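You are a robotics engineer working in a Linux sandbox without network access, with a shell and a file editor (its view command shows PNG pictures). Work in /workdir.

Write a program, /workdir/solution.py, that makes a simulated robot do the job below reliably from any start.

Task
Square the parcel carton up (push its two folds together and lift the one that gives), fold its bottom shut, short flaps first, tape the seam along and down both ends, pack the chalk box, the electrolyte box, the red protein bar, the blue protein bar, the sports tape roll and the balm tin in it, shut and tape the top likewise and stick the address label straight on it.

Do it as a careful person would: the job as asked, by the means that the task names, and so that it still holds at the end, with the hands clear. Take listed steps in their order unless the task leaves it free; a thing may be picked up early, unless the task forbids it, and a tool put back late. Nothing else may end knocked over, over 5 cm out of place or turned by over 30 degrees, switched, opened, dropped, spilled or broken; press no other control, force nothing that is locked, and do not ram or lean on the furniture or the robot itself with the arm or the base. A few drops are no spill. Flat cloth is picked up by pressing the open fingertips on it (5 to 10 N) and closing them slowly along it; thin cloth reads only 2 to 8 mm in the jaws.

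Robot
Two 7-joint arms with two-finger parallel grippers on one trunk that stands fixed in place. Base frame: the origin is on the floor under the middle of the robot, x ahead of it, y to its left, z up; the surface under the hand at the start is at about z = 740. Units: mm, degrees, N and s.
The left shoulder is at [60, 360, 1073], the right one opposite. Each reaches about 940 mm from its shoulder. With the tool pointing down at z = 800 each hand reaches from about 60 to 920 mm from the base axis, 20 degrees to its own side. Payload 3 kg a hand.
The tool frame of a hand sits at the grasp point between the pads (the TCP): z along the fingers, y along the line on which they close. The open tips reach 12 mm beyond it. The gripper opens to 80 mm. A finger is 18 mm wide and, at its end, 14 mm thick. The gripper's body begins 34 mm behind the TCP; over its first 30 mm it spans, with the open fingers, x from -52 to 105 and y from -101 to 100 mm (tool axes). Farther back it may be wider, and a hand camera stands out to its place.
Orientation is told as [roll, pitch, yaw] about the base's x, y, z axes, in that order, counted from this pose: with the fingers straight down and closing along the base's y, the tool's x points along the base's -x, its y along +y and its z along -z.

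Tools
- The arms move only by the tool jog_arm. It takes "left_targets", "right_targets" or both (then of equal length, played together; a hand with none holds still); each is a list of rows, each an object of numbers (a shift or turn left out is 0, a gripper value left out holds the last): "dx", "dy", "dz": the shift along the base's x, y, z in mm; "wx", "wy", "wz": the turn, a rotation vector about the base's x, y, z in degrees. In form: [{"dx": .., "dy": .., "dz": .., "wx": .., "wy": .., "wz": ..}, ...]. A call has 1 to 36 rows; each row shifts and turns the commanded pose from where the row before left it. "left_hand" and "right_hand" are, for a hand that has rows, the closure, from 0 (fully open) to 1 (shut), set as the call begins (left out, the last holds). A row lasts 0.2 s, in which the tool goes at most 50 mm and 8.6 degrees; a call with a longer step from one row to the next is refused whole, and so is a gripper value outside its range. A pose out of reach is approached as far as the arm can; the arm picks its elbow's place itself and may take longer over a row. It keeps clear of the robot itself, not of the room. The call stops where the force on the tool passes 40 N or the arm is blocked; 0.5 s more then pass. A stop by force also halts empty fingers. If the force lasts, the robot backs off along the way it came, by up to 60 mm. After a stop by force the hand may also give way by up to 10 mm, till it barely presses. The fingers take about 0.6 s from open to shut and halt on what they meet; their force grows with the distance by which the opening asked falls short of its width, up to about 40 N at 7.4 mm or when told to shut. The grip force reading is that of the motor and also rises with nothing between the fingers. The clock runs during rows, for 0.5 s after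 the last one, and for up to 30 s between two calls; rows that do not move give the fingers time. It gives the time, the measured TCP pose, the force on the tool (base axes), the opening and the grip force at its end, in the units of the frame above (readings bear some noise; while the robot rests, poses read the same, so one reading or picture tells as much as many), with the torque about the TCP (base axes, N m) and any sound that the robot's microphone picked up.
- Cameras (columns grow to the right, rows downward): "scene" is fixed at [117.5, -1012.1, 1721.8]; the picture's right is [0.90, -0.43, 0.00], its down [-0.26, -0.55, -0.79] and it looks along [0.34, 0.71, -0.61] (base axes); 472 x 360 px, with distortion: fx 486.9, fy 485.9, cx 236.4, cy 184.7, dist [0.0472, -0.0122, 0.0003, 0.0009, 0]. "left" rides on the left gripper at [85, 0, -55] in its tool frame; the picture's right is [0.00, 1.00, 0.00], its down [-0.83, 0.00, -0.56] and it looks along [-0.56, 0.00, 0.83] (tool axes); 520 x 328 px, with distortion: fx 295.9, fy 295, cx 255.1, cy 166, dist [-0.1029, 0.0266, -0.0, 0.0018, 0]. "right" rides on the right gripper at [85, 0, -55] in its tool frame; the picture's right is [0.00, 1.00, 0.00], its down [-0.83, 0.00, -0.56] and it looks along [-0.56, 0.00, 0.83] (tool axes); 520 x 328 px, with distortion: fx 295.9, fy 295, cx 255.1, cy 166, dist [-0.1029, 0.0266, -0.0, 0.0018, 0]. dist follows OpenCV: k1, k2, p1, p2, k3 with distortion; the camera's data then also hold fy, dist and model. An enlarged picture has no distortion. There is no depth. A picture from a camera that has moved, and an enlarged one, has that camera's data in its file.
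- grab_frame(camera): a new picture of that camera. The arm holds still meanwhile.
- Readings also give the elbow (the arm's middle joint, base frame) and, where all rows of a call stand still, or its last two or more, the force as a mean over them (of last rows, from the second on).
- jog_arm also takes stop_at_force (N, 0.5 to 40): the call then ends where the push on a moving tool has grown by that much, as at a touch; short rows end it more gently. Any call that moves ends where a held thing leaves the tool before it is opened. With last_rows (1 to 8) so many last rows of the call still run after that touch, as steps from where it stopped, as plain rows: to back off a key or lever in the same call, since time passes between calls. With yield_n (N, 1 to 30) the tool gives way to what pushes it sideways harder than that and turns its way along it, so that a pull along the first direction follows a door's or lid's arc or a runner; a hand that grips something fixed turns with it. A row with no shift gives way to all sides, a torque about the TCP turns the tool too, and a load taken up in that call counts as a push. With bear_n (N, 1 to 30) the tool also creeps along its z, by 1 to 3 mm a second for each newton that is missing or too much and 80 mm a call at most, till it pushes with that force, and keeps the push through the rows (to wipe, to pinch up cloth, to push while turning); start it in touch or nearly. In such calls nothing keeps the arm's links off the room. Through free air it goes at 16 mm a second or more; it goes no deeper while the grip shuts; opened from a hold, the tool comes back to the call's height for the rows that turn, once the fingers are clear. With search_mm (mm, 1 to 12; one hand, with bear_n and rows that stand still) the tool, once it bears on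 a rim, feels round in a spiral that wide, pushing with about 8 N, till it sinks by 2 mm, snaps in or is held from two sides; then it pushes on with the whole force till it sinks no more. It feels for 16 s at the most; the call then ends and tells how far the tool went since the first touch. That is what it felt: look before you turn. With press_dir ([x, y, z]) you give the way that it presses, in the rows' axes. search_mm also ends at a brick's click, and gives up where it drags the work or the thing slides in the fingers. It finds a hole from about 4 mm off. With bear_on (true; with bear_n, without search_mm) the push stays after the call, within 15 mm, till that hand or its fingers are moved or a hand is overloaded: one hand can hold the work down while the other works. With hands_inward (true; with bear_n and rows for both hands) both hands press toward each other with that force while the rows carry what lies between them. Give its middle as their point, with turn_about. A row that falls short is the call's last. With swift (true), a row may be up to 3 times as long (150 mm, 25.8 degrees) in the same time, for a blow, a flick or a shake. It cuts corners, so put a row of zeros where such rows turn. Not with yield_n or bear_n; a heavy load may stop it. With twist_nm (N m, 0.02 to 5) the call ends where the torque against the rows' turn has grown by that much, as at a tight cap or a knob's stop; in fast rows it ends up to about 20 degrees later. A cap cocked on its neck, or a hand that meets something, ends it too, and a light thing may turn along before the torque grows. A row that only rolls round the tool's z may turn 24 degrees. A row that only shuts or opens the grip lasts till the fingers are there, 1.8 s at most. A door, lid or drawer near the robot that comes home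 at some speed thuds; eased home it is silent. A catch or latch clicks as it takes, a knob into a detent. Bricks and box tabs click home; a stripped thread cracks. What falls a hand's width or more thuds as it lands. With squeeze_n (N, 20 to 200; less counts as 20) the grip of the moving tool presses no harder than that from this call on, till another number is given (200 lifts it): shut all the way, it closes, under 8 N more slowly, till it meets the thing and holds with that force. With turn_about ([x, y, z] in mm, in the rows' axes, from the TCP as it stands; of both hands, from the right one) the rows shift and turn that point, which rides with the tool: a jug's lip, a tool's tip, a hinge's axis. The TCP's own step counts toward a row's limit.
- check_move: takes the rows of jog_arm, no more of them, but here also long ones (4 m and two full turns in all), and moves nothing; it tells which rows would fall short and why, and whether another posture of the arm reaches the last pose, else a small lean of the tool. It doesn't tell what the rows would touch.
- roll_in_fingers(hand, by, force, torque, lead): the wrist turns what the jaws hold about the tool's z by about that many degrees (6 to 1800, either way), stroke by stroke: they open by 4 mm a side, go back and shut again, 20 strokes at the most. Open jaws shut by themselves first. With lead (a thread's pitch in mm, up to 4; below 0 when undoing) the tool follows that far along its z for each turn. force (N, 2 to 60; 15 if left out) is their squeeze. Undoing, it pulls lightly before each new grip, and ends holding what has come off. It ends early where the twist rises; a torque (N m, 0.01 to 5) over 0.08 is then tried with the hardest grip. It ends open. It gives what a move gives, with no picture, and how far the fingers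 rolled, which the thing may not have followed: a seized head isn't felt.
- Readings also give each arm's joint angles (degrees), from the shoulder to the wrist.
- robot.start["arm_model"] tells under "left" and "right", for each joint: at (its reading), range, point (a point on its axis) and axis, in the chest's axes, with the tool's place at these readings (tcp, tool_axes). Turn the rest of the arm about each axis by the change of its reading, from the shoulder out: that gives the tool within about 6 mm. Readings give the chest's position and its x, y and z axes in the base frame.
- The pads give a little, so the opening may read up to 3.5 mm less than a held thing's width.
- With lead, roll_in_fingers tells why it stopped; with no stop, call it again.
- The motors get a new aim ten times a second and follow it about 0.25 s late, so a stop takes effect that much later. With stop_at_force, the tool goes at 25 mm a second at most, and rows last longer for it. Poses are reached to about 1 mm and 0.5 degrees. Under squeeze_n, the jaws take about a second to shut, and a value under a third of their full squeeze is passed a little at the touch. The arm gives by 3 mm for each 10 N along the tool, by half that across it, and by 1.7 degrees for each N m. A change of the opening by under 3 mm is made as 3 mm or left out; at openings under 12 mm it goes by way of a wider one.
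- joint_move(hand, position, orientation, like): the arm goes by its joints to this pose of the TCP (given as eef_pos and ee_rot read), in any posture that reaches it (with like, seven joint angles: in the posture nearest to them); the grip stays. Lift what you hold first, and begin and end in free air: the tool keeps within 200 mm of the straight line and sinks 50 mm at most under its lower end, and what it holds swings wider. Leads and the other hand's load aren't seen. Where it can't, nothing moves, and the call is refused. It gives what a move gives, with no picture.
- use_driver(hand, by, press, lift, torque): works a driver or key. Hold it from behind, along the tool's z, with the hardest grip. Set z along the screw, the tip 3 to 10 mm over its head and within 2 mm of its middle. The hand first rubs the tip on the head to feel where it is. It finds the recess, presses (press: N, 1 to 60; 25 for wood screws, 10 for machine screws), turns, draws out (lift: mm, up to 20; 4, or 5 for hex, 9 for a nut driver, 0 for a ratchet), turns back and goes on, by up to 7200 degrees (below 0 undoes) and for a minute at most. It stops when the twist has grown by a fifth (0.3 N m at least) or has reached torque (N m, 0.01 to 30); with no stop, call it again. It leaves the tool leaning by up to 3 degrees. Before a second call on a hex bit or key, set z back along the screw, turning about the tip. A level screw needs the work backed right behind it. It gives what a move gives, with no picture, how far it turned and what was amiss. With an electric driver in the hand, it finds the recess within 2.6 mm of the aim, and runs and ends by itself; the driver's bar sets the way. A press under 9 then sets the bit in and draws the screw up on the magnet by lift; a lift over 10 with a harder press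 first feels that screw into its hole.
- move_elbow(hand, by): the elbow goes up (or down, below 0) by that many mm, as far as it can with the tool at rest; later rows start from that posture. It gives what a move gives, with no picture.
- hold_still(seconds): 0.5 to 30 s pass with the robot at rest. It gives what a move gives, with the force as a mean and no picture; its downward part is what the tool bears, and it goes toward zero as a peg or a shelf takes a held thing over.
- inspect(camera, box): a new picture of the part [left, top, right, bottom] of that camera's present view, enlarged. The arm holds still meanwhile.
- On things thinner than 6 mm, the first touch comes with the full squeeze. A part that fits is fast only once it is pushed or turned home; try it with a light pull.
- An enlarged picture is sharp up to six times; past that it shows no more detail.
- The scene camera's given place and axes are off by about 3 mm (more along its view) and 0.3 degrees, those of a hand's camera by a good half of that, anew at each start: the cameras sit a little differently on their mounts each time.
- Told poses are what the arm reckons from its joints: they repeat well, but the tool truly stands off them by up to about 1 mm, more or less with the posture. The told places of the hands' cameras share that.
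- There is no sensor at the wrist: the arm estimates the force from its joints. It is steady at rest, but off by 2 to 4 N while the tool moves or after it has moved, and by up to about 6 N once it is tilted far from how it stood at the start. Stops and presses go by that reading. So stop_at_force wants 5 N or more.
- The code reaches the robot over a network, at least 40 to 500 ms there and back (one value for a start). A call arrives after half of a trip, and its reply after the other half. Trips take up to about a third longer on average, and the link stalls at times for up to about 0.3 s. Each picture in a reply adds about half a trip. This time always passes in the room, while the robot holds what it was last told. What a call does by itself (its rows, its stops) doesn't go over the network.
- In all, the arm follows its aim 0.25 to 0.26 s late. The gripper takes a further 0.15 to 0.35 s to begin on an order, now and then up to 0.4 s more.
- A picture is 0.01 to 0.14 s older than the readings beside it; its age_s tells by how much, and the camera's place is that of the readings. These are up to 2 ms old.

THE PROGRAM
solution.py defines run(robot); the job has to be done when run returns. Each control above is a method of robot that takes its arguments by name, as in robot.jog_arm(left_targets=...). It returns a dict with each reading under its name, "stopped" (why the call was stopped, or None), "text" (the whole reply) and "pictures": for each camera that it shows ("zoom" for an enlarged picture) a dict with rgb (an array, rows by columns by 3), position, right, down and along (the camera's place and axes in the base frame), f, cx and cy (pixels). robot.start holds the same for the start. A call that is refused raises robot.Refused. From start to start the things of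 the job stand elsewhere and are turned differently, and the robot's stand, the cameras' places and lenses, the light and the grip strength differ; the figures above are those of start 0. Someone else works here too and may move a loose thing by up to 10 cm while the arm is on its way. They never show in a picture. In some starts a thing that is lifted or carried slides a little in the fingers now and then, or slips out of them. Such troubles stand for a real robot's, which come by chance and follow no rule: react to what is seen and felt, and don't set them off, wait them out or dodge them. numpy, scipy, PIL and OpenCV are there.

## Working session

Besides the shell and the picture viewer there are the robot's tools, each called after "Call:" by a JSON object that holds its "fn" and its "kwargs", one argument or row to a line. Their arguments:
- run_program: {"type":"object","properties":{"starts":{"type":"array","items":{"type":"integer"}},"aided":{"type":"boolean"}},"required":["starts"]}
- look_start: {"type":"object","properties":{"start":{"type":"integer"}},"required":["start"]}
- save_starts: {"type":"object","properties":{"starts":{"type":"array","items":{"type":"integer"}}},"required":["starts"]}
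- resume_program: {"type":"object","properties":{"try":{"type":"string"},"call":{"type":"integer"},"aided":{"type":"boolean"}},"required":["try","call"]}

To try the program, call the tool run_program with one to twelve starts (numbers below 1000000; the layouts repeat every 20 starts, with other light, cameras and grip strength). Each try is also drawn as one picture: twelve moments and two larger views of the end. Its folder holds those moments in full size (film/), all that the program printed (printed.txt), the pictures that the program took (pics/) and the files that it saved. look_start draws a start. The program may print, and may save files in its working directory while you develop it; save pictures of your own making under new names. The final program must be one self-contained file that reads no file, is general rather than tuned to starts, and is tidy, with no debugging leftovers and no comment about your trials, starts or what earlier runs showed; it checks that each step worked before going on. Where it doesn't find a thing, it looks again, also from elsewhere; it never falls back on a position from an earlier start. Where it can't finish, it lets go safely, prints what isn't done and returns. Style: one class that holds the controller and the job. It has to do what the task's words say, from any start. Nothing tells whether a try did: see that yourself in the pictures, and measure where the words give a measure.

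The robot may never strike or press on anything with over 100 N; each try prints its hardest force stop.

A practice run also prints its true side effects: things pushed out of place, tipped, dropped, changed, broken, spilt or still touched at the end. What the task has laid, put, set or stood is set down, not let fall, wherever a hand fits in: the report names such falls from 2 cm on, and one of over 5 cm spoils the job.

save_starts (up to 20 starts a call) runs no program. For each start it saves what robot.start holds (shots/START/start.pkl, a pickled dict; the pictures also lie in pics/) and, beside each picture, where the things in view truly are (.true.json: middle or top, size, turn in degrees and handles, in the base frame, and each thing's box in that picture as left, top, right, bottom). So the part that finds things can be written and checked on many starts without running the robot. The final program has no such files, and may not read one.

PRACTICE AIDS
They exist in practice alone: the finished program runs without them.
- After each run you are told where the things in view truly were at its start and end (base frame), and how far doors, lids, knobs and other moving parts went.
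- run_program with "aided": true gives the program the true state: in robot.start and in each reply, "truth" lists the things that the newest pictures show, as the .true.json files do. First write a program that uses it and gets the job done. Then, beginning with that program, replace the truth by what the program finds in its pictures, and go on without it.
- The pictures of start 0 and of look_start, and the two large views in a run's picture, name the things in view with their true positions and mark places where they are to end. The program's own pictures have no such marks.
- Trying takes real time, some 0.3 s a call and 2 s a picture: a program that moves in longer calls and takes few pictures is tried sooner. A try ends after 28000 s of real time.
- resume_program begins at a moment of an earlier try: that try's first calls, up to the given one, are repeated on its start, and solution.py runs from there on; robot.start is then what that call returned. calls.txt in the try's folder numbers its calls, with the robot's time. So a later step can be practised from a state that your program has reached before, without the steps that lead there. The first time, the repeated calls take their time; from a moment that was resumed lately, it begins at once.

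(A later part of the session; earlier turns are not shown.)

```bash
cd /workdir && sed -n 470,930p src/d_job.py
```

```text
        self.move(**{hand: poses[1]}, step=8, stop_at_force=14)
        if self.set_jaws(hand, 0, 7, squeeze_n=20) < 10:
            seat = self.poses[name]
            self.move(**{hand: poses[0]}, jaws={hand: 2 * half + 30})
            self.find(name, hand)
            if self.is_at(name, seat):      # so it does not stand on its edge after all
                self.things[name] = THINGS[name]
            raise Trouble(f"the {name} is not in the fingers")
        self.trace("pinched")
        self.move(**{hand: poses[2:-1]}, step=10, turn=4, stop_at_force=20, may_stop=True)
        self.trace("tilted")
        self.set_jaws(hand, self.opening(hand) + 18, squeeze_n=200)
        self.move(**{hand: poses[-1]}, step=5)
        self.nudge(hand, Z * 60)
        self.trace("toppled")

    def gun_access(self, pose):
        """The room that the right hand has at the gun's handle, among the other things and within the arm's reach."""
        room, grip = self.gun_grip(pose)
        if self.things["tape gun"] is OVERTURNED:
            grip = by_the_end(pose, True)
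            room = min(6, self.hand_room("right", grip, 60, "tape gun"))
        reach = np.linalg.norm((grip[0] - 210 * grip[1][:, 2] - self.arms["right"].points[0])[:2])
        return min(room, (reach - 240) / 3, (700 - reach) / 3)

    def free_gun(self):
        """Presses on the gun over its roll and slides it to where the hand can take it."""
        def merit(shift):
            points = placed(GUN_HULL * (1, side, 1), pose) + np.linspace(0.4, 1, 4)[:, None, None] * shift
            return (self.gun_access(pose + shift) - 0.03 * np.linalg.norm(shift)
                    + min(10, self.room(points, "tape gun").min(), (points[-1, :12, :2] - self.corners[0]).min()))

        def ease(press):
            way = [press, shifted(press, shift)]
            return (min(15, self.plan("right", way)[0], *[self.hand_room("right", at, 10, "tape gun") for at in way])
                    - 30 * press[1][2, 2])

        pose, side = self.poses["tape gun"], -1 if self.things["tape gun"] is OVERTURNED else 1
        shift = max((level(a) * d for a in range(0, 360, 20) for d in range(30, 301, 30)), key=merit)
        spot = placed((35, 3 + 5 * side, 58), pose)
        presses = [touching(spot, Z, lean(level(a), tilt)) for a in range(0, 360, 30) for tilt in (0, 25)]
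        self.set_jaws("right", 10)
        self.drag("right", "tape gun", max(presses, key=ease), shift)

    def flip_gun(self):
        """Lifts the overturned gun by the end of its handle, so that it hangs, and lays it down on its other side."""
        def way(behind, sense):
            pose, seat = self.poses["tape gun"], self.gun_seat
            grip = by_the_end(pose, behind)
            foot, u = placed((153, -17.5, 0), seat), level(seat[2])
            arc = [(foot - u * 288 * cos(a) + Z * (288 * sin(a) + 29 * cos(a) + max(0, a - 70)),
                    lean(u, 25, not behind)) for a in range(90, -1, -15)]
            halfway = level(pose[2] + (seat[2] - pose[2] + 180) % 360 / 2 - 180 * sense)
            hanging = [self.raised("right", grip, 350), shifted(arc[0], Z * 70)]
            return [grip, shifted(grip, Z * 45), hanging[0],
                    ((hanging[0][0] + hanging[1][0]) / 2, lean(halfway, 0, behind)), hanging[1], *arc]

        def grasp():
            how[:] = max([(behind, sense) for behind in (True, False) for sense in (0, 1)],
                         key=lambda choice: self.plan("right", way(*choice))[0])
            return way(*how)

        how = []
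        self.set_jaws("right", 60)
        self.move(right=self.approach("right", "tape gun", grasp), step=10, stop_at_force=14)
        if not 15 < self.set_jaws("right", 0, 7, squeeze_n=20) < 28:
            raise Trouble("the tape gun is not in the fingers")
        self.fallen.add("tape gun")
        self.move(right=way(*how)[1:3], step=15)
        self.trace("hangs")
        self.move(right=way(*how)[3:6], step=20, turn=5)
        self.trace("turned")
        self.move(right=way(*how)[6:-2], step=12)
        self.move(right=way(*how)[-2:], step=6, stop_at_force=15, may_stop=True)
        self.trace("laid")
        self.poses["tape gun"] = self.gun_seat
        self.set_jaws("right", 60, squeeze_n=200)
        self.nudge("right", Z * 60)

    # ---- making room ----

    def choose_site(self):
        """Picks the place for the carton that suits the arms best and has the least in its way."""
        sites = np.array([(x, y, TABLE) for x in range(440, 620, 5) for y in range(-130, 100, 5)])
        room = self.room(sites[:, None] + WORK_ROOM @ rot(Z, SEAM).T, "carton", "tape gun", *ITEMS).min(1)
        loose = sum(np.interp(leeway(name, self.poses[name], sites), [-1, 0, 12], [-weight, -3, 0])
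                    for name, weight in {"tape gun": 16, **dict.fromkeys(ITEMS, 8)}.items())
        x, y = sites.T[:2]
        reach = np.min([x - 475, y + 45, 0.35 * (x - 520) - 18 - y, 600 - x - 0.5 * y, x - self.corners[0, 0] - 140], 0)
        score = (4 * room.clip(None, 4) + room.clip(None, 15) + loose + 4 * reach.clip(None, 0)
                 - 0.002 * ((sites - BEST_SITE) ** 2).sum(1))
        self.site = sites[np.argmax(score)]
        self.trace("site %s room %d reach %d" % (self.site[:2], room[np.argmax(score)], reach[np.argmax(score)]))

    def make_room(self):
        for name in ("tape gun", *ITEMS):
            self.set_aside(name)

    def set_aside(self, name):
        """Moves a thing, if it lies in the way of the work."""
        self.recover(name)
        if leeway(name, self.poses[name], self.site[None])[0] < 0:
            if name in ITEMS:
                self.pick(name)
            else:
                self.take_gun()
            self.put_aside(self.packing if name in ITEMS else "right")
            self.trace("aside %s %s" % (name, self.poses[name].round()))

    def put_aside(self, hand):
        self.put_back(hand, self.free_spot(hand))

    def free_spot(self, hand):
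        """The best pose for the thing that a hand carries: on the table, out of the way and within easy reach."""
        load, base = self.loads[hand], self.arms[hand].points[0]
        outline = (self.outline(hand) @ load.grip[1].T + load.grip[0] - (*load.seat[:2], TABLE)) @ rot(Z, load.seat[2])

        def merit(spot):
            points = placed(outline, spot)
            own = points[-len(load.points):, :2]
            room = min(self.room(points).min(), leeway(load.name, spot, self.site[None])[0],
                       (own - self.corners[0]).min() + 15, (self.corners[1] - own).min(), 35)
            reach = np.linalg.norm((points[0] - base)[:2])
            return room + 3 * min(room, 10) - 0.001 * (reach - 500) ** 2 - 0.05 * abs(spot[2] - load.seat[2])

        def ease(spot):
            grip = moved(load.grip, load.seat, spot)
            return merit(spot) + 2 * min(15, self.plan(hand, [self.raised(hand, grip, 140), grip])[0])

        spots = [vec(x, base[1] + y, load.seat[2] + turn) for x in range(340, 860, 20) for y in range(-240, 241, 20)
                 for turn in ((0,) if load.name in ITEMS else (-60, -30, 0, 30))]
        best = max(sorted(spots, key=merit)[-12:], key=ease)
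        self.trace("spot %.0f %.0f" % (merit(best), ease(best) - merit(best)), None)
        return best

    # ---- erecting the carton ----

    def open_up(self):
        if self.things["carton"] is LYING_TUBE and self.watch()[0] < 10:
            self.expect(FLAT)
        if self.things["carton"] is FLAT or self.poses["carton"][3] < 28:
            self.open_tube()
            if self.watch()[0] < 28:
                raise Trouble("it does not stay open")

    def square_up(self):
        if self.things["carton"] is LYING_TUBE:
            slant = self.poses["carton"][3]
            self.stand_up(0, 1.5 + 87 * sin(slant), 136, STANDING_TUBE, slant + 4)
        for _ in range(3):
            slant, = self.watch()
            if abs(slant - 89) < 6:
                return
            self.true_up(self.site, slant, (133, 27) if slant < 90 else (60, 3), (87, 0.5))
            self.expect(STANDING_TUBE, 87)
        raise Trouble("it does not stay square")

    def open_tube(self):
        """Pushes the folds together, lifts the right one and holds the tube open till the creases keep some set."""
        first, = self.poses["carton"][3:] if len(self.poses["carton"]) > 3 else [2]

        def slide(angle):
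            return 168 * (cos(first) - cos(min(angle, 75)))

        def left(angle, press):
            tilt = np.interp(angle, [42, 60, 75, 88], [0, 12, 29, 39])
            clear = np.interp(angle, [12, 30, 75, 88], [2.2, 4, 4, 14])
            under = max(0, clear + 18 * sin(tilt) - 5) * cos(angle) / sin(angle)
            along = slide(angle) + under - 12 * sin(tilt) - 9 * cos(tilt) + press
            return fold + e * along + Z * (clear + 12 * cos(tilt) + 9 * sin(tilt)), lean(e, tilt)

        def right(angle, press):
            edge = fold + e * (slide(angle) + 240 + 170 * cos(angle)) + Z * (170 * sin(angle) + 1.5)
            return edge + e * (9 - press) + Z * 9, lean(-e, 0)

        def over(height):
            """Both hands above the carton, a little inside its folds."""
            return dict(left=shifted(left(first, 20), Z * (8 + height + 30 * sin(first))),
                        right=shifted(right(first, 20), Z * (8 + height)))

        def squeeze(angles, presses):
            self.move(left=list(map(left, angles, presses)), right=list(map(right, angles, presses)))

        def wanted_shift():
            """How far the flat carton is to go, off the robot's trunk and the gun, to leave room for the hands."""
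            centre, e, across = self.place("carton")
            shifts = across * np.sign(across[0]) * max(0, 440 - centre[0]) - np.outer(range(0, 100, 3), e)
            right_fold = centre + e * 205 + np.outer(np.linspace(-135, 135, 19), across)
            gaps = distance(right_fold + shifts[:, None], THINGS["tape gun"].bodies, self.poses["tape gun"]).min(1)
            return shifts[np.argmax(gaps.clip(None, 35) - np.arange(len(gaps)))] * (first < 10)

        if np.linalg.norm(wanted_shift()) > 8:
            self.drag_carton(0, 10, wanted_shift())
        self.move(**{h: [self.aim[h]] * 3 for h in HANDS}, jaws=dict(left=64, right=6))
        for height in (170, 35):
            for centre, e, across in self.sightings("carton", *HANDS):
                fold = centre - e * (120 + 85 * cos(first))
                for hand, pose in over(height).items():
                    self.swing(hand, [pose, over(0)[hand]], jog=height < 100)
        if np.linalg.norm(wanted_shift()) > 18:
            raise Trouble("the hands have no room at it")
        sweep = [(0, 0), (0, 14), (42, 14), (42, -14), (27, -14), (27, 0)]      # eases off what lies at the left fold
        self.move(left=[shifted(over(5)["left"], across * aside - e * out) for out, aside in sweep],
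                  right=[over(5)["right"], shifted(over(5)["right"], e * 27)], step=5)
        self.move(left=left(first, -7), right=right(first, -7), step=4, stop_at_force=20)
        self.expect(LYING_TUBE, 36, at=(fold + e * (slide(36) + 120 + 85 * cos(36)), heading(e)))
        angles = np.r_[2, 3, 4, 5, 6, 8, 10, 12, np.linspace(15, 75, 20), 78, 81].clip(first)
        for firm in np.arange(9, 16, 1.5):
            presses = np.interp(angles, [6, 12, 25, 45], [firm, 6, 3, 1.5])
            self.move(left=left(first, presses[0]), right=right(first, presses[0]), step=3)
            if self.last["right_wrist_force"] @ e > 27:
                break
        self.trace("squeezed")
        squeeze(angles[1:], presses[1:])
        self.trace("open")
        self.wait(24)
        squeeze(np.linspace(78, 45, 12), [-2] * 12)
        self.trace("back")
        self.nudge("left", -e * 45, step=4)
        self.move(left=shifted(self.aim["left"], Z * 200), right=shifted(self.aim["right"], Z * 130 + e * 15))

    def stand_up(self, ahead, rise, half, *form):
        """Pinches the upper long flap of the lying carton and turns it up, so that the carton stands at the site.

        The middle of its walls lies ahead of its outline's middle and rises above the table by these lengths,
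        and half is how far it reaches beyond them, away from the robot. It ends in the given form.
        """
        def path(skew, side):
            tool = frame(rot(Z, skew) @ -near, Z * side)
            middle = centre - near * ahead + Z * rise
            grip = middle + e * 35 + near * 112 + Z * (rise - 1.75)
            pinch = grip + Z * max(0, TABLE + 114 - grip[2]), tool
            poses = [shifted(pinch, Z * 150 - tool[:, 2] * 65), shifted(pinch, -tool[:, 2] * 65), pinch]
            for k in np.linspace(0, 1, 13):
                turn = rot(Z, wrap(SEAM - heading(-e)) * k * k) @ rot(-e, 90 * k)
                height = 70 + half * sin(90 * k) + rise * cos(90 * k)
                x, y, _ = middle + (self.site - middle) * k
                at = vec(max(x, self.site[0]), y, TABLE + height)
                poses.append((at + turn @ (grip - middle), turn @ tool))
            return poses + [shifted(poses[-1], -Z * 62)]

        centre, e, near = self.place("carton")
        hand, *how = max((("left", 0, 1), ("left", -15, 1), ("left", 0, -1), ("right", 15, 1), ("right", 0, -1)),
                         key=lambda c: self.plan(c[0], path(*c[1:]))[0])
        self.set_jaws(hand, 80)
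        for centre, e, near in self.sightings("carton", hand, OTHER[hand]):
            way = path(*how)
            self.swing(hand, way)
        self.move(**{hand: way[1]})
        self.move(**{hand: way[2]}, step=20)
        if not 1 < self.set_jaws(hand, 0) < 8:
            raise Trouble("the flap is not in the fingers")
        self.trace(hand + " pinched")
        self.move(**{hand: way[3:10]}, step=20, turn=5)
        self.expect(*form, at=(self.site, SEAM))
        self.move(**{hand: way[10:]}, step=20, turn=5)
        self.trace("turned")
        self.nudge(hand, -Z * 8, step=3)
        self.set_jaws(hand, 40)
        self.nudge(hand, Z * 50, step=25)
        self.nudge(hand, Z * 50, may_stop=True)
        self.trace("stands")

    def true_up(self, goal, slant, *stages):
        """Pinches both short flaps of the standing carton and brings it to a goal.

        On the way it is sheared from its slant through stages, each a slant and the seconds to stay at that.
        """
        def pinch(hand, angle, share):
            side = 1 if hand == "left" else -1
            along = rot(Z, wrap(SEAM - heading(s)) * share) @ s
            outward = side * rot(Z, angle - 90) @ along
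            middle = centre + (goal - centre) * share
            return middle + side * 120 * along + 1.5 * outward + Z * (height - 19), frame(-Z, side * outward)

        height, now = self.things["carton"].bodies[0][5], (slant, 0)
        self.move(**{h: [self.aim[h]] * 3 for h in HANDS}, jaws=dict(left=70, right=70))
        for centre, s, _ in self.sightings("carton", *HANDS):
            for h in HANDS:
                self.swing(h, [shifted(pinch(h, *now), Z * 90), pinch(h, *now), pinch(h, stages[0][0], 1)])
        self.move(**{h: pinch(h, *now) for h in HANDS}, step=15)
        self.move(**{h: [self.aim[h]] * 4 for h in HANDS}, jaws=dict(left=0, right=0))
        self.trace("pinched")
        if not all(1 < self.opening(h) < 8 for h in HANDS):
            raise Trouble("the short flaps are not in the fingers")
        for angle, seconds in stages:
            self.move(**{h: [pinch(h, *at) for at in np.linspace(now, (angle, 1), 24)] for h in HANDS}, step=10)
            self.wait(seconds)
            now = angle, 1
        self.poses["carton"] = vec(*goal[:2], SEAM, *self.poses["carton"][3:])
        self.move(**{h: [self.aim[h]] * 4 for h in HANDS}, jaws=dict(left=40, right=40))
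        self.move(**{h: shifted(self.aim[h], Z * 80) for h in HANDS})
        self.trace("square")

    def slide_carton(self, goal):
        self.true_up(goal, 90, (90, 0.5))
        self.watch()

    def is_at_site(self):
        return np.linalg.norm(self.place("carton")[0] - self.site) < 22 and abs(self.poses["carton"][2] - SEAM) < 4.5

    # ---- folding ----

    def fold(self, top):
        """Folds the upper end shut, short flaps first; the left hand stays on the long flaps."""
        if self.things["carton"] is not HALF_OPEN[top]:
            self.expect(OPEN[top], 0, 0, 0, 0)
            self.watch()
            if not self.is_at_site():
                self.slide_carton(self.site)
            self.fold_short(top)
            self.expect(HALF_OPEN[top], 0, 0)
        self.fold_long(top, *self.watch())

    def fold_short(self, top):
        """Bends both short flaps in at once, well past level, and holds them there till they keep their set."""
        def pose(hand, angle, gap=0):
            inward = -s if hand == "left" else s
            z, outer = inward * sin(42) - Z * cos(42), Z * sin(angle) - inward * cos(angle)
            hinge = centre - inward * 121.5 + far * 22 + Z * (top - 6)
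            spot = hinge + np.interp(angle, [0, 70, 135], [70, 58, 42]) * (Z * cos(angle) + inward * sin(angle))
            return touching(spot + (2 + gap) * outer, outer, frame(z, np.cross(z, -far)))

        angles = np.linspace(0, 125, 22)
        self.move(**{h: [self.aim[h]] * 3 for h in HANDS}, jaws=dict(left=0, right=0))
        for centre, s, far in self.sightings("carton", *HANDS):
            for h in HANDS:
                self.swing(h, [shifted(pose(h, 0, 70), Z * 100)] + [pose(h, a) for a in angles[::7]])
        self.move(**{h: [pose(h, 0, 70), pose(h, 0, 20)] for h in HANDS})
        self.move(**{h: [pose(h, a) for a in angles] for h in HANDS}, step=15)
        self.trace("short")
        self.wait(20)
        self.move(left=shifted(self.aim["left"], Z * 170 + s * 80), right=shifted(self.aim["right"], Z * 170 - s * 80),
                  step=25)
        self.trace("shortoff")

    def astride(self, top, height):
        """The left hand's pose over both long flaps, near the left end of the seam."""
        centre, s, _ = self.place("carton")
        return centre + s * 85 + Z * (top + 14.7 + height), lean(-s, 25)

    def fold_long(self, top, near_angle, far_angle):
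        """Holds the short flaps down, creases each long flap by its end and leaves the left hand holding all shut."""
        def hold(height):
            return centre + Z * (top + 7.5 + height), lean(-far, 24, False)

        def pinch(side, angle, out=0):
            turn = rot(s, -angle * side)
            return centre + far * 87 * side + Z * (top - 2) - s * (98 + out) + turn @ Z * 68, turn @ lean(s, 70, False)

        def crease(side, start, end):
            self.move(right=[pinch(side, angle) for angle in np.linspace(start, end, 8)[1:]], step=15)

        def grasp(side, angle):
            self.move(right=pinch(side, angle, 50), jaws=dict(right=44))
            self.move(right=pinch(side, angle), step=20)
            if not 1 < self.set_jaws("right", 0) < 8:
                raise Trouble("the long flap is not in the fingers")

        def let_go(side, angle):
            self.set_jaws("right", 30)
            self.move(right=pinch(side, angle, 55), step=15)

        self.move(**{h: [self.aim[h]] * 3 for h in HANDS}, jaws=dict(left=80, right=44))
        for centre, s, far in self.sightings("carton", *HANDS):
            self.swing("left", [hold(130), hold(0), self.astride(top, 130), self.astride(top, 0)])
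            self.swing("right", [shifted(pinch(-1, 0, 90), Z * 40), *[pinch(k, a) for k in (-1, 1) for a in (0, 68)]])
        grasp(-1, near_angle)
        if near_angle < 20:
            self.move(left=hold(45))
            self.move(left=hold(0), step=8)
            self.trace("hold")
            crease(-1, near_angle, 40)
            self.move(left=shifted(hold(60), s * 10 + far * 15))
        self.move(left=[shifted(hold(130), s * 60 + far * 20), self.astride(top, 130)])
        crease(-1, 40, 68)
        self.wait(15)
        crease(-1, 68, 40)
        let_go(-1, 40)
        self.poses["carton"][3] = 38
        self.trace("f1")
        grasp(1, far_angle)
        crease(1, far_angle, 68)
        self.wait(5)
        crease(1, 68, 45)
        self.move(left=self.astride(top, 75))
        self.move(left=self.astride(top, 44), step=8)
        self.trace("f2")
        let_go(1, 45)
        self.press_shut(top)
        self.nudge("right", Z * 100 - s * 60)
        self.trace("shut")

    def press_shut(self, top):
        self.move(left=self.astride(top, 0), step=6, jaws=dict(left=66))
        self.move(left=self.astride(top, -7), step=3)
        self.expect(SHUT[top])

    # ---- taping ----

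    def seal(self, top):
        """Tapes the seam, puts the gun down and checks the strip."""
        if not self.taped:
            self.recover("tape gun")
            self.hold_shut(top)
            self.take_gun()
            self.tape(top)
            self.taped = True
            self.put_gun_away(top)
        self.taped = False
        self.check_tape(top)

    def hold_shut(self, top):
        """Sees that the left hand holds both long flaps down, with the carton at the site."""
        for _ in range(4):
            if not self.is_held(top):
                self.back_off("left")
                self.expect(HALF_OPEN[top], 60, 60)
                self.watch()
                self.set_jaws("left", 80)
                self.swing("left", [self.astride(top, 130), self.astride(top, 0)])
                self.move(left=self.astride(top, 60), step=15)
                self.press_shut(top)
                self.trace("again")
            centre, s, far = self.place("carton")
            self.swing("right", [viewpoint(centre + Z * top * 0.7, unit(s + far * 0.6), 35, 380)])
            self.find("carton", "left", "right")
            if self.is_held(top):
                if self.is_at_site():
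                    return
                self.reseat(top)
        raise Trouble("it does not come to stand shut at the site")

    def is_held(self, top):
        _, s, far = self.place("carton")
        off = self.pose("left")[0] - self.astride(top, 0)[0]
        return abs(off @ far) < 10 and abs(off @ s) < 15 and off[2] < 10

    def reseat(self, top):
        """Slides the shut carton back to the site under the fingertips of both hands."""
        self.set_aside("tape gun")
        pose, goal = self.poses["carton"], vec(*self.site[:2], SEAM)
        touch = touching(placed((-85, 0, top), pose), Z, lean(level(pose[2]), 8))
        self.set_jaws("right", 66)
        self.bear_on("right", touch, moved(touch, pose, goal))
        self.move(**{h: [moved(self.aim[h], pose, at) for at in np.linspace(pose, goal, 8)] for h in HANDS}, step=5)
        self.poses["carton"] = goal
        self.trace("reseated")
        self.nudge("right", Z * 80, step=10)

    def put_gun_away(self, top):
        """Lays the gun down: where it belongs, if it is not in the way there or if the top is taped."""
        load = self.loads["right"]
        aside = top == ON_LEGS and leeway("tape gun", self.gun_home, self.site[None])[0] < 0
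        seat = self.free_spot("right") if aside else self.gun_home
        self.swing("right", [self.raised("right", moved(load.grip, load.seat, seat), h) for h in (200, 45, 0)])
        if top == UPRIGHT:
            self.clear_gun_home()
        self.park("left")
        self.put_back("right", seat)
        if not aside:
```

```bash
cd /workdir && sed -n 930,1369p src/d_job.py
```

```text
        if not aside:
            self.gun_home = None

    def clear_gun_home(self):
        """Slides the taped carton to the left, if it stands where the gun belongs."""
        shifts = np.outer(range(0, 130, 10), Y)
        for wanted in (5, 0, 0, 0):
            room = leeway("tape gun", self.gun_home, self.place("carton")[0] + shifts, self.poses["carton"][2],
                          OUTLINE, SHUT[UPRIGHT])
            if room[0] >= wanted:
                return
            self.drag_carton(85, UPRIGHT, shifts[np.argmax(room.clip(None, 15))])
            self.park("left")
            self.find("carton", "left")
        raise Trouble("the carton stays in the gun's way")

    def return_gun(self):
        if self.gun_home is not None:
            self.take_gun()
            self.put_gun_away(UPRIGHT)

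    def check_tape(self, top):
        """Sees that the carton stays shut, with tape all along its seam and 50 mm down both ends."""
        centre, s, _ = self.place("carton")
        for hand, inward in zip(HANDS, (-s, s)):
            self.swing(hand, [viewpoint(centre + Z * top, inward, 50, 480)], PARK_POSTURE)
        views = [self.look(h) for h in HANDS]
        if not self.sight("carton", views):
            raise Trouble("the flaps do not stay shut")
        stations = np.array([(123, top - down) for down in range(50, 0, -10)] + [(a, top) for a in range(112, -1, -8)])
        contrast = [taped(view, stations * (side, 1), self.poses["carton"]) for view, side in zip(views, (1, -1))]
        self.trace("tape " + " | ".join(" ".join("%.0f" % (100 * x) for x in c) for c in contrast))
        if np.min(contrast) < 0.15:
            raise Trouble("the strip is not whole")

    def gun_grip(self, pose):
        """The room that the hand has at the gun in a pose, and its grip, which may be off the handle's middle."""
        grips = [(placed(GUN_GRIP + Y * off, pose), rot(Z, pose[2]) @ GUN_TOOL) for off in (0, 8, -8, 16, -16, 23, -23)]
        rooms = [min(6, self.hand_room("right", grip, 80, "tape gun")) for grip in grips]
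        return max(rooms), grips[np.argmax(rooms)]

    def take_gun(self):
        """Lifts the tape gun by its handle, which comes to rest against the hand."""
        def off_middle(grip):
            return (grip[0] - placed(GUN_GRIP, self.poses["tape gun"])) * (1, 1, 0)

        def grasp():
            grip = self.gun_grip(self.poses["tape gun"])[1]
            self.set_jaws("right", min(80, 50 + 2 * np.linalg.norm(off_middle(grip))), 2)
            return [grip]

        self.recover("tape gun")
        grip = self.approach("right", "tape gun", grasp)
        self.move(right=grip, step=10, stop_at_force=14)
        self.set_jaws("right", 0, 6, squeeze_n=200)
        self.gun_seat = self.poses["tape gun"] = self.poses["tape gun"] + off_middle(grip)
        if self.gun_home is None:
            self.gun_home = self.gun_seat
        self.lift("right", "tape gun", grip, GUN_HULL, 22)
        self.trace("lifted", None)

    def roller_in_hand(self):
        """Where the gun's roller is, in the tool's axes; a look at the gun tells if it has slid in the fingers."""
        if not self.holds("right"):
            raise Trouble("the tape gun is not in the fingers")
        load = self.loads["right"]
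        quality, seat = fit([carried(self.look("right"), self.pose("right"), load.grip)], HELD_GUN, vec(*load.seat, 0))
        slid = vec((seat[:3] - load.seat) @ level(load.seat[2]), 0, -seat[3])
        self.trace("inhand %.2f %s" % (quality, slid.round(1)), "right")
        if quality > 0.85 and abs(seat[3]) > 8:
            raise Trouble("the tape gun has turned in the fingers")
        return (GUN_ROLLER - GUN_GRIP + slid * (quality > 0.85)) @ GUN_TOOL

    def draw_gun(self, stroke):
        """Takes the gun through poses; after a jolt, the left hand bears on anew and the stroke goes on."""
        why = self.move(right=stroke, may_stop=True)
        if not why:
            return
        if "force" not in why:
            raise Trouble(why)
        if self.last["left_wrist_force"][2] < 7:
            hold, self.aim["left"] = self.aim["left"], self.pose("left")
            self.move(left=hold, step=3)
        nearest = np.argmin([np.linalg.norm(place - self.aim["right"][0]) for place, _ in stroke])
        self.trace("jolt", None)
        self.move(right=stroke[nearest:], step=10, turn=3)

    def tape(self, top):
        """Rolls the gun up the right end, along the seam and down the left end, and cuts the tape there.

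        On the ends, the wrist twists on to press the roller; more and more, since the handle prises the jaws open.
        A strong grip gives less and so gets less twist, or the roller would push the carton away.
        """
        centre, s, far = self.place("carton")

        def gun(along, height, slant, twist=0):
            u, v = s * sin(slant) - Z * cos(slant), -s * cos(slant) - Z * sin(slant)
            tool = np.column_stack([u, v, np.cross(u, v)]) @ GUN_TOOL
            return centre + s * along + Z * (top + height) - tool @ roller, rot(far, twist) @ tool

        def brace(height):
            return centre + far * 76 + s * 60 + Z * (top + 15 + height), lean(-far, 36)

        def roll(step, *stations):
            """Moves the roller on straight lines through (along, height, slant, twist) stations."""
            poses = []
            for station in stations:
                n = int(np.ceil(max(abs(vec(*station) - at) / (step, step, 3, 1.5)))) or 1
                poses += [gun(*p) for p in np.linspace(at, station, n + 1)[1:]]
                at[:] = station
            self.draw_gun(poses)
            return self.last["right_wrist_force"][2]

        wall = 123.3 + 12
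        at = vec(-wall - 40, 60, 12, 0)
        roller = (GUN_ROLLER - GUN_GRIP) @ GUN_TOOL
        self.swing("right", [gun(*at), gun(-wall, -50, 12, 8), gun(-wall, 12, 12), gun(0, 12, 0), gun(wall, 12, -48),
                             gun(wall, -50, -52, -12), gun(wall + 10, -50, -26)], TAPE_POSTURE)
        roller = self.roller_in_hand()
        give = np.interp(self.last["right_grasp_force"], (26, 42), (1, 0.5))
        roll(30, (-wall - 40, -50, 12, 0), (-wall - 8, -50, 12, 0))
        for twist in (6, 8, 10, 12):
            roll(3, (-wall, -50, 12, at[3]), (-wall, -50, 12, twist))
            self.trace("wall", None)
            if "heard: rip" in self.last["text"]:       # the tape has taken
                break
        else:
            roll(6, (-wall - 8, -50, 12, 0), (-wall - 40, -50, 12, 0))
            raise Trouble("the tape does not take")
        roll(4, (-wall, -2, 12, twist + 4.5))
        self.trace("up", None)
        free = roll(4, (-wall + 1, 5, 12, twist + 1), (-wall + 2, 13, 12, twist - 5), (-wall + 8, 16, 12, 0),
                    (-wall + 20, 16, 12, 0))
        self.trace("over", None)
        height = next((h for h in np.arange(13.5, -6, -1.5) if roll(3, (-wall + 20, h, 12, 0)) > free + 6), None)
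        if height is None:
            raise Trouble("the roller does not meet the top")
        roller, at[1] = roller + GUN_TOOL[0] * (height - 9), 9
        self.trace("felt %.1f" % height, None)
        roll(10, (-20, 8.5, 5, 0))
        self.trace("top", None)
        if self.opening("right") > 25:
            raise Trouble("the roller has caught on something")
        self.move(left=shifted(self.astride(top, 70), s * 40))
        self.swing("left", [shifted(brace(70), s * 30), brace(0)], BRACE_POSTURE)
        self.move(left=brace(15))
        self.move(left=brace(-10), step=4)
        self.trace("brace", None)
        roll(10, (30, 8.5, -13, 0), (wall - 18, 6, -46, 0))
        self.trace("end", None)
        for wide in wall + vec(0, 4, 8):
            roll(4, (wall - 7, 8, -48, 0), (wide - 1, 10, -48, 0), (wide + 3, 2, -48, 0), (wide, -8, -47.5, -2.5))
            borne = roll(4, (wall, -15, -47.5, -6))
            self.trace("corner", None)
            if borne < free + 10:
                break
        roll(4, (wall, -50, -47.5, -18 * give))
        self.trace("down give %.2f" % give, None)
        roll(4, (wall + 1, -50, -40, -13 * give), (wall + 7, -50, -26, -9 * give))
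        self.trace("cut", None)
        roll(6, (wall + 22, -50, -30, -4 * give))
        roll(30, (wall + 14, -5, -44, 0), (wall + 8, 26, -44, 0), (wall - 20, 32, -44, 0), (30, 50, -15, 0))
        self.trace("away", None)
        self.nudge("left", Z * 80 + far * 20)

    # ---- turning over ----

    def turn_over(self):
        if self.things["carton"] is SHUT[ON_LEGS]:
            self.tip_over()
        if self.things["carton"] is ON_ITS_SIDE:
            self.watch()
            self.stand_up(42, 88.5, 53, OPEN[UPRIGHT], 0, 0, 0, 0)
        self.watch()

    def tip_over(self):
        """Clamps the carton by its end walls and lays it on its side, with the open end toward the robot."""
        def clamp(hand, share, gap, lift=0):
            """The right hand's open fingers turn the carton; a corner of the left hand's shut ones is the pivot."""
            swivel = rot(Z, wrap(SEAM - 5 - heading(s)) * share)
            along, turn = swivel @ s, swivel @ rot(s, 90 * share)
            middle = centre + (goal - centre) * share + Z * (136.5 * cos(90 * share) + 88.5 * sin(90 * share) + lift)
            axle = middle + turn @ (Z * 5 - far * 42)
            if hand == "left":
                return touching(axle + along * (123.3 + gap), along, rot(s, 42) @ lean(rot(Z, -7) @ -s, 48, False))
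            return axle - along * (123.3 + 13.3 + gap), turn @ rot(s, -42) @ lean(s, 81, False)

        goal = self.site + level(SEAM - 95) * 42
        self.move(**{h: [self.aim[h]] * 3 for h in HANDS}, jaws=dict(left=0, right=50))
        for centre, s, far in self.sightings("carton", *HANDS):
            ways = {h: [clamp(h, k, -6, 12) for k in np.linspace(0, 1, 16)] for h in HANDS}
            for h in HANDS:
                self.swing(h, [clamp(h, 0, 40, 90)] + ways[h][::5])
        self.move(**{h: [clamp(h, 0, 25, 20), clamp(h, 0, 15)] for h in HANDS}, step=20)
        self.move(**{h: clamp(h, 0, -6) for h in HANDS}, step=3)
        self.trace("clamped")
        self.move(**{h: ways[h][:8] for h in HANDS}, step=15, turn=5)
        self.expect(ON_ITS_SIDE, at=(self.site, SEAM - 185))
        self.move(**{h: ways[h][8:] for h in HANDS}, step=15, turn=5)
        self.trace("tipped")
        self.move(**{h: clamp(h, 1, -6) for h in HANDS}, step=3)
        self.move(**{h: clamp(h, 1, 15) for h in HANDS}, step=4)
        self.move(**{h: clamp(h, 1, 60, 120) for h in HANDS}, step=25)
        self.trace("lies")

    # ---- packing ----

    def pack(self, name):
        if name in self.dropped and self.lies_inside(name):
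            return self.poses.pop(name, None)
        self.pick(name)
        if np.linalg.norm(self.place("carton")[0] - self.site) > 50:
            self.put_aside(self.packing)
            self.slide_carton(self.site)
            self.pick(name)
        self.dropped.add(name)
        self.put_in(name)
        if not self.lies_inside(name):
            raise Trouble("it is not to be seen in the carton")

    def lies_inside(self, name):
        """Looks into the carton and tells if an item's colour shows there, or the tin's bare underside on its pile."""
        centre, _, far = self.place("carton")
        self.pack_with("left")
        self.swing("left", [viewpoint(centre + Z * 50, far, 3, 400)])
        view = self.look("left")
        part = share(view, [block(200, 140, 20, 60)], self.poses["carton"], ITEMS[name].colour)
        self.inside(name, view, part)
        bare = share(view, [disc(46, 85, 85, (0, -35))], self.poses["carton"], "white", "grey")
        return part > 0.004 or self.things[name] is UPTURNED_TIN and bare > 0.7

    def near(self, name):
        """An item and those around it, the nearest first."""
        gaps = {other: np.linalg.norm(self.place(other)[0] - self.place(name)[0]) for other in self.poses}
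        return [other for other in sorted(gaps, key=gaps.get) if other in ITEMS and gaps[other] < 180]

    def look_round(self, name):
        hand = self.hand_for(name)
        self.swing(hand, [overlook(np.maximum(self.place(name)[0], (450, -np.inf, 0)))])
        view = self.look(hand)
        for other in self.near(name):
            self.sight(other, [view])

    def access(self, name, pose):
        """The room that a hand has at an item, among the other things and beside the arm's own base."""
        hand = reaching_hand(pose)
        return min(max(self.hand_room(hand, grip, ITEMS[name].width + 26, name) for grip in grips(name, pose)),
                   np.linalg.norm((pose - self.arms[hand].points[0])[:2]) - 330)

    def pick(self, name):
        """Lifts an item by its narrow sides."""
        def merit(grip):
            return (3 * min(10, self.hand_room(hand, grip, width + 26, name))
                    + min(20, self.plan(hand, [shifted(grip, Z * 45), grip])[0])
                    + 2 * grip[1][:, 0] @ self.aim[hand][1][:, 0])

        def grasp():
            if self.access(name, self.poses[name]) < -12:
                raise Trouble(f"the hand has no room at the {name}")
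            return [max(grips(name, self.poses[name]), key=merit)]

        width = ITEMS[name].width
        if name not in self.poses:
            self.fallen.add(name)
        self.recover(name)
        self.free_item(name)
        hand = self.hand_for(name)
        self.set_jaws(hand, width + 26)
        grip = self.approach(hand, name, grasp)
        self.trace("room %s %d" % (hand, self.hand_room(hand, grip, width + 26, name)), None)
        self.move(**{hand: grip}, step=10, stop_at_force=14)
        if abs(self.set_jaws(hand, 0, 7, squeeze_n=20) - ITEMS[name].height) < 4:
            self.things[name] = FORMS[name][1]
            raise Trouble(f"the {name} stands on its edge")
        self.lift(hand, name, grip, THINGS[name].shape()[0], width - 1)

    def free_item(self, name):
        """Gives the hand room at an item: rakes it into the open, or else moves the carton or a neighbour away."""
        for _ in range(5):
            self.look_round(name)
            free = [other for other in self.near(name) if self.access(other, self.poses[other]) >= 0]
            if name in free:
                return
            if self.rake(name, 26) or self.make_way(name):
                continue
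            if free:
                self.pick(free[0])
                self.put_aside(self.packing)
            elif not self.rake(name, self.access(name, self.poses[name]) + 20):
                return

    def make_way(self, name):
        """Slides the open carton away from an item that lies too close to it; tells if it did."""
        shifts = [level(a) * d for d in (70, 100, 130, 160) for a in range(0, 360, 15)]
        sites = np.vstack([self.place("carton")[0], self.site + shifts])
        room = np.minimum(self.room(sites[:, None] + OUTLINE @ rot(Z, SEAM).T, "carton").min(1),
                          sites[:, 0] - max(380, self.corners[0, 0] + 60))
        apart = leeway(name, self.poses[name], sites, SEAM, OUTLINE).clip(None, 0)
        best = np.argmax(apart - 1000 * (room < 12))
        helps = self.things["carton"] is OPEN[UPRIGHT] and room[best] >= 12 and apart[best] > apart[0] + 15
        if helps:
            self.trace("way %s %d %d" % ((sites[best] - sites[0]).round(), apart[0], apart[best]), None)
            self.slide_carton(sites[best])
        return helps

    def rake(self, name, least):
        """Draws an item over the table with the fingertips, if a stroke has at least this merit; tells if it did."""
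        def strokes(shift):
            """The merit and the poses of a stroke, for each way to hold the hand."""
            goal = (centre + shift)[:2]
            access = min(self.access(name, vec(*goal, yaw)) for yaw in (self.poses[name][2], heading(shift) + 90))
            lane = min(self.room(outline + np.linspace(0.3, 1, 5)[:, None, None] * shift, name).min(),
                       (goal - self.corners[0]).min() - 45, (self.corners[1] - goal).min() - 45)
            for rank, (turn, tilt, camera_behind) in enumerate(RAKES):
                behind = ((outline - centre) @ unit(shift)).min() - 14 - 12 * abs(sin(turn))
                start = centre + unit(shift) * behind + Z * 26, lean(level(heading(shift) + turn), tilt, camera_behind)
                poses = [self.raised(hand, start, 130), shifted(start, Z * 45), start, shifted(start, shift)]
                room = min(8, lane, *[self.hand_room(hand, pose, 14, name) for pose in poses[2:]])
                yield min(access, 20) + min(2 * room, 10 * room) - rank - 0.03 * np.linalg.norm(shift), poses

        hand = self.hand_for(name)
        self.set_jaws(hand, 14)
        shifts = [level(a) * d for a in range(0, 360, 15) for d in range(40, 181, 20)]
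        for centre, _, _ in self.sightings(name, hand):
            outline = placed(np.vstack([THINGS[name].shape()[0] * (k, 1, 1) for k in (0, 0.5, 1)]), self.poses[name])
            best = sorted((stroke for shift in shifts for stroke in strokes(shift)), key=lambda stroke: stroke[0])[-32:]
            merit, way = max(best, key=lambda stroke: stroke[0] + 3 * min(10, self.plan(hand, stroke[1])[0]))
            if merit < least:
                return False
            self.swing(hand, way)
        shift = way[3][0] - way[2][0]
        self.trace("rake %s merit %d plan %d lean %d cam %d" % (shift.round(), merit, self.plan(hand, way)[0], wrap(heading(way[2][1][:, 2]) - heading(shift)), 100 * way[2][1][2, 0]), None)
        self.move(**{hand: way[1]}, stop_at_force=14)
        self.move(**{hand: way[2]}, step=8, stop_at_force=12)
        self.move(**{hand: way[3]}, step=8, stop_at_force=12, may_stop=True)
        self.nudge(hand, Z * 60 - unit(shift) * 8, step=20)
        self.move(**{hand: self.raised(hand, self.aim[hand], 130)})
        self.poses[name] = self.poses[name] + shift
        return True

    def put_in(self, name):
        """Sets the item that was picked down on its pile."""
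        it, hand = ITEMS[name], self.packing

        def at(height, inward=0):
            return centre + far * it.side * (it.reach - inward) + Z * height, lean(far * it.side, it.tilt)

        low = it.floor + max(it.height - 4, 17) + 1.5
        for centre, _, far in self.sightings("carton", hand, OTHER[hand]):
            self.swing(hand, [at(330), at(low)])
        if not self.holds(hand):
            raise Trouble("it is not in the fingers")
        self.move(**{hand: at(225, 14)})
        self.move(**{hand: [at(168, 14), at(166), at(low)]}, step=8, stop_at_force=10, may_stop=True)
        self.trace("in %s %s %.1f" % (hand, bool(self.last["stopped"]), self.pose(hand)[0][2] - TABLE - low), hand)
        if self.pose(hand)[0][2] > TABLE + min(low + 40, UPRIGHT - 10):
            raise Trouble("it does not go down")
        self.release(hand, it.width + 16)
        self.move(**{hand: [at(168), at(230)]}, step=15)
        self.move(**{hand: at(330)})

    # ---- the label ----

    def take_label(self):
        """Scoops the label's free end up with the lower finger, pinches it and lifts it off the feeder."""
        def grasp(side, skew):
            tool = frame(d * cos(54) - Z * sin(54), Z * side) @ rot(Y, skew)
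            return centre - d * 35 + Z * 76.5 - tool[:, 2] * 12, tool

        def way(how):
            return [shifted(grasp(*how), by) for by in (Z * 65 - d * 24, -d * 24, 0, Z * 19 + d * 5, Z * 110)]

        def merit(how):
            return (min(15, self.plan("right", way(how))[0]) - abs(how[1]) / 5
                    + min(10, self.hand_room("right", way(how)[1], 36, "label")))

        self.set_jaws("right", 36)
        centre, d, _ = self.place("label")
        how = max([(side, skew) for side in (1, -1) for skew in (0, 20, -20)], key=merit)
        for centre, d, _ in self.sightings("label", "right"):
            self.swing("right", way(how))
        self.move(right=way(how)[1], step=20)
        self.move(right=way(how)[2:4], step=4)
        self.trace("scooped", "right")
        self.set_jaws("right", 0)
        self.trace("label %d %d" % how, "right")
        self.move(right=way(how)[4], step=5)
        left_over = share(self.look("right"), THINGS["label"].shape(), self.poses["label"], "white")
        self.trace("peeled %.2f" % left_over, "right")
        if left_over > 0.5:
            raise Trouble("it stays on the feeder")
        self.loads["right"] = Load("label", self.poses["label"], grasp(*how), block(50, 50, 20, 110), 0)

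    def stick_label(self):
        """Lays the label on the near flap, along the seam, presses it down all over and sees that it lies straight."""
        def hold(height):
            back = np.interp(height, [34, 50, 70, 85], [103, 98, 86, 73.5])
            load = self.loads["right"]
            tool = rot(far, 54 - 40) @ rot(Z, heading(s) - load.seat[2]) @ load.grip[1]
            return middle + s * (62 - back) + Z * height + 12 * (s * cos(40) - Z * sin(40) - tool[:, 2]), tool

        def dab(along, height):
            return middle + s * along + Z * (14.9 + height), lean(-s, 30)

        self.set_jaws("left", 30)
        for _ in range(4):
            seat, (centre, s, far) = self.poses["carton"], self.place("carton")
            middle = centre - far * 43.5 + Z * UPRIGHT
            if "right" in self.loads:
                self.swing("right", [hold(130), hold(34)])
            self.swing("left", [dab(130, 90), dab(45, 0), dab(-50, 0)])
            if self.sight("carton", [self.look("left")]) and self.is_at("carton", seat):
                break
            self.watch()
        else:
            raise Trouble("the carton does not stay in one place")
        self.poses["carton"] = seat     # one close view tells that it has stayed, but two tell its yaw better
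        self.trace("over", "left")
        if "right" in self.loads:
            self.move(right=[hold(h) for h in (85, 70, 50, 34)], step=6)
            self.move(left=dab(42, 15))
            self.move(left=dab(42, -3), step=3)
            self.trace("press", "left")
            self.release("right", 16)
            self.nudge("right", -s * 32 + Z * 8, step=3)
            self.nudge("right", -s * 60 + Z * 80)
        for opening in (4, 30, 50):
            self.move(left=[dab(45, 8)] * 3, jaws=dict(left=opening), step=20)
            self.move(left=[dab(along, h) for along in np.linspace(45, -50, 7) for h in (5, 1, -3, -3, 5)], step=20)
        self.nudge("left", Z * 100 + s * 40)
        self.watch()
        quality, pose = fit([self.look(h) for h in HANDS], STUCK_LABEL, vec(*middle[:2], heading(s)))
        self.trace("end q%.2f s %.1f far %.1f turn %.1f" % (quality, (pose - self.place("carton")[0]) @ s,
                   (pose - self.place("carton")[0]) @ far, pose[2] - self.poses["carton"][2]), "left")
        if quality < 0.8 or abs(wrap(pose[2] - self.poses["carton"][2], 180)) > 6:
            raise Trouble("it does not lie flat and straight")


def run(robot):
    Packer(robot).run()
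```

```bash
cd /workdir && grep -n "pack the sports" -A60 runs/107_start243/log.txt | cut -c1-220 | head -130
```

```text
128:== pack the sports tape roll step 12 #436 t891
129-123   see sports tape roll q0.82 [477, 372, 0] err -0.2 -2.1 2.7 
130-124   see balm tin q0.93 [561, 390, 0]  
131-125   see sports tape roll q0.74 [476, 373, -2] err -1.1 -1.4 1.4 
132-126   see sports tape roll q0.77 [476, 373, -3] err -1.3 -1.0 -0.0 
133-127 room left 45 #446 t909  L [-1,0,2] o77.5 m24 R [-1,-1,1] o48.9 m40
134-ASTRAY sports tape roll [ 713. -226.]
135-TROUBLE pack:1763 Trouble('test')
136-128 trouble #458 t934 [610, -2, 792] -62.0 90  L [-1,-1,1] o80.1 m33 R [-2,0,0] o48.9 m40 thud
137-     left [713, -226, 932] [56, 62, -24, 56, 31, 35, -13]
138-     right [415, -341, 1232] [11, -40, -11, 134, 6, 81, -68]
139-129   inside sports tape roll 0.0000 ('true', -301, 90, 12, 18, 0)
140-      forms 0.81 0.73 ([755.0, -263.0, 752.0], 47.0, 0)
141-130   see sports tape roll q0.81 [757, -263, 0] err 2.4 0.3 43.1 
142-131   see sports tape roll q0.80 [757, -262, 0] err 2.2 0.7 43.2 
143-132   see sports tape roll q0.76 [756, -262, 0] err 0.8 1.2 43.2 
144-133   see sports tape roll q0.79 [756, -262, 0] err 0.8 1.2 43.0 
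145-134 room right 1 #484 t980  L [0,-1,-1] o80.1 m41 R [-1,-1,2] o80.1 m48
146-      plan right room 6 [ 565.  -23. 1070.]
147-135   see OPEN105 q0.96 [541, -38, 121, 0, 2, 2, 1] err 7.6 4.2 2.7 
148-136 in right True 72.3 #496 t1004 [611, -2, 792] -62.0 90  L [1,-1,0] o80.1 m41 R [-1,-1,-1] o50.2 m55
149-TROUBLE pack:1763 _put_in:2128 Trouble('it does not go down')
150-137 trouble #497 t1004 [611, -2, 792] -62.0 90  L [1,-1,0] o80.1 m41 R [-1,-1,-1] o50.2 m55
151-     left [416, 262, 1232] [15, -39, -4, 133, 9, 78, -59]
152-     right [572, -20, 873] [-8, 32, 41, 119, -40, 31, 29]
153-138   inside sports tape roll 0.0000 ('true', -303, 70, 12, 15, 0)
154-139   see sports tape roll q0.81 [758, -263, 0] err 2.2 0.4 44.0 
155-140   see sports tape roll q0.76 [756, -262, 0] err 0.5 0.6 43.9 
156-141   see sports tape roll q0.79 [757, -262, -1] err 0.6 0.8 43.5 
157-142 room right 2 #529 t1066  L [1,0,-1] o80.1 m40 R [0,-2,2] o80.1 m48
158-      plan right room 6 [ 572.  -20. 1070.]
159-143   see OPEN105 q0.96 [541, -38, 121, 0, 2, 2, 1] err 6.9 3.9 2.6 
160-144 in right True 73.2 #541 t1090 [612, -1, 792] -62.0 90  L [0,0,-1] o80.1 m40 R [0,-1,-1] o49.9 m55
161-TROUBLE pack:1763 _put_in:2128 Trouble('it does not go down')
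162-145 trouble #542 t1090 [612, -1, 792] -62.0 90  L [0,0,-1] o80.1 m40 R [0,-1,-1] o49.9 m55
163-     left [416, 261, 1232] [15, -39, -4, 134, 10, 78, -60]
164-     right [572, -20, 874] [-8, 32, 41, 119, -40, 31, 30]
165-146   inside sports tape roll 0.0000 ('true', -302, 71, 12, 15, 0)
166-147   see sports tape roll q0.81 [760, -262, -1] err 2.6 -0.1 43.4 
167-148   see sports tape roll q0.76 [758, -262, 0] err 0.8 0.3 44.4 
168-149   see sports tape roll q0.79 [757, -261, 0] err 0.5 0.5 43.9 
169-150 room right 2 #574 t1153  L [0,0,1] o80.1 m41 R [1,-1,2] o80.1 m48
170-      plan right room 6 [ 572.  -20. 1070.]
171-151   see OPEN105 q0.96 [542, -38, 121, 0, 2, 2, 1] err 7.1 4.0 2.8 
172-152 in right True 72.4 #586 t1177 [613, -1, 792] -62.0 90  L [0,1,0] o80.1 m41 R [0,0,0] o49.9 m56
173-TROUBLE pack:1763 _put_in:2128 Trouble('it does not go down')
174-153 trouble #587 t1177 [613, -1, 792] -62.0 90  L [0,1,0] o80.1 m41 R [0,0,0] o49.9 m56
175-     left [416, 261, 1233] [15, -39, -4, 133, 9, 79, -60]
176-     right [574, -19, 873] [-7, 32, 41, 118, -41, 32, 30]
177-154   inside sports tape roll 0.0000 ('true', -303, 70, 12, 15, 0)
178-155   see sports tape roll q0.81 [761, -261, 0] err 2.6 0.5 43.8 
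179-156   see sports tape roll q0.77 [759, -261, 0] err 0.8 1.0 43.8 
180-157   see sports tape roll q0.79 [759, -261, -1] err 0.9 0.9 43.2 
181-158 room right 4 #619 t1240  L [0,0,-1] o80.1 m40 R [0,0,2] o80.1 m48
182-      plan right room 6 [ 573.  -20. 1070.]
183-159   see OPEN105 q0.96 [543, -37, 121, 0, 2, 2, 1] err 7.0 4.1 2.9 
184-160 in right False 0.5 #631 t1266 [615, 1, 792] -61.0 90  L [0,1,0] o80.1 m41 R [0,0,2] o49.9 m58
185-161   inside sports tape roll 0.0608 ('true', -1, 38, 50, -44, 0)
186-== pack the balm tin step 13 #639 t1283
187-163   see balm tin q0.92 [561, 389, 0] err 1.0 -1.7 -15.1 
188-164   see balm tin q0.91 [562, 390, 1] err 1.9 -1.2 -14.3 
```

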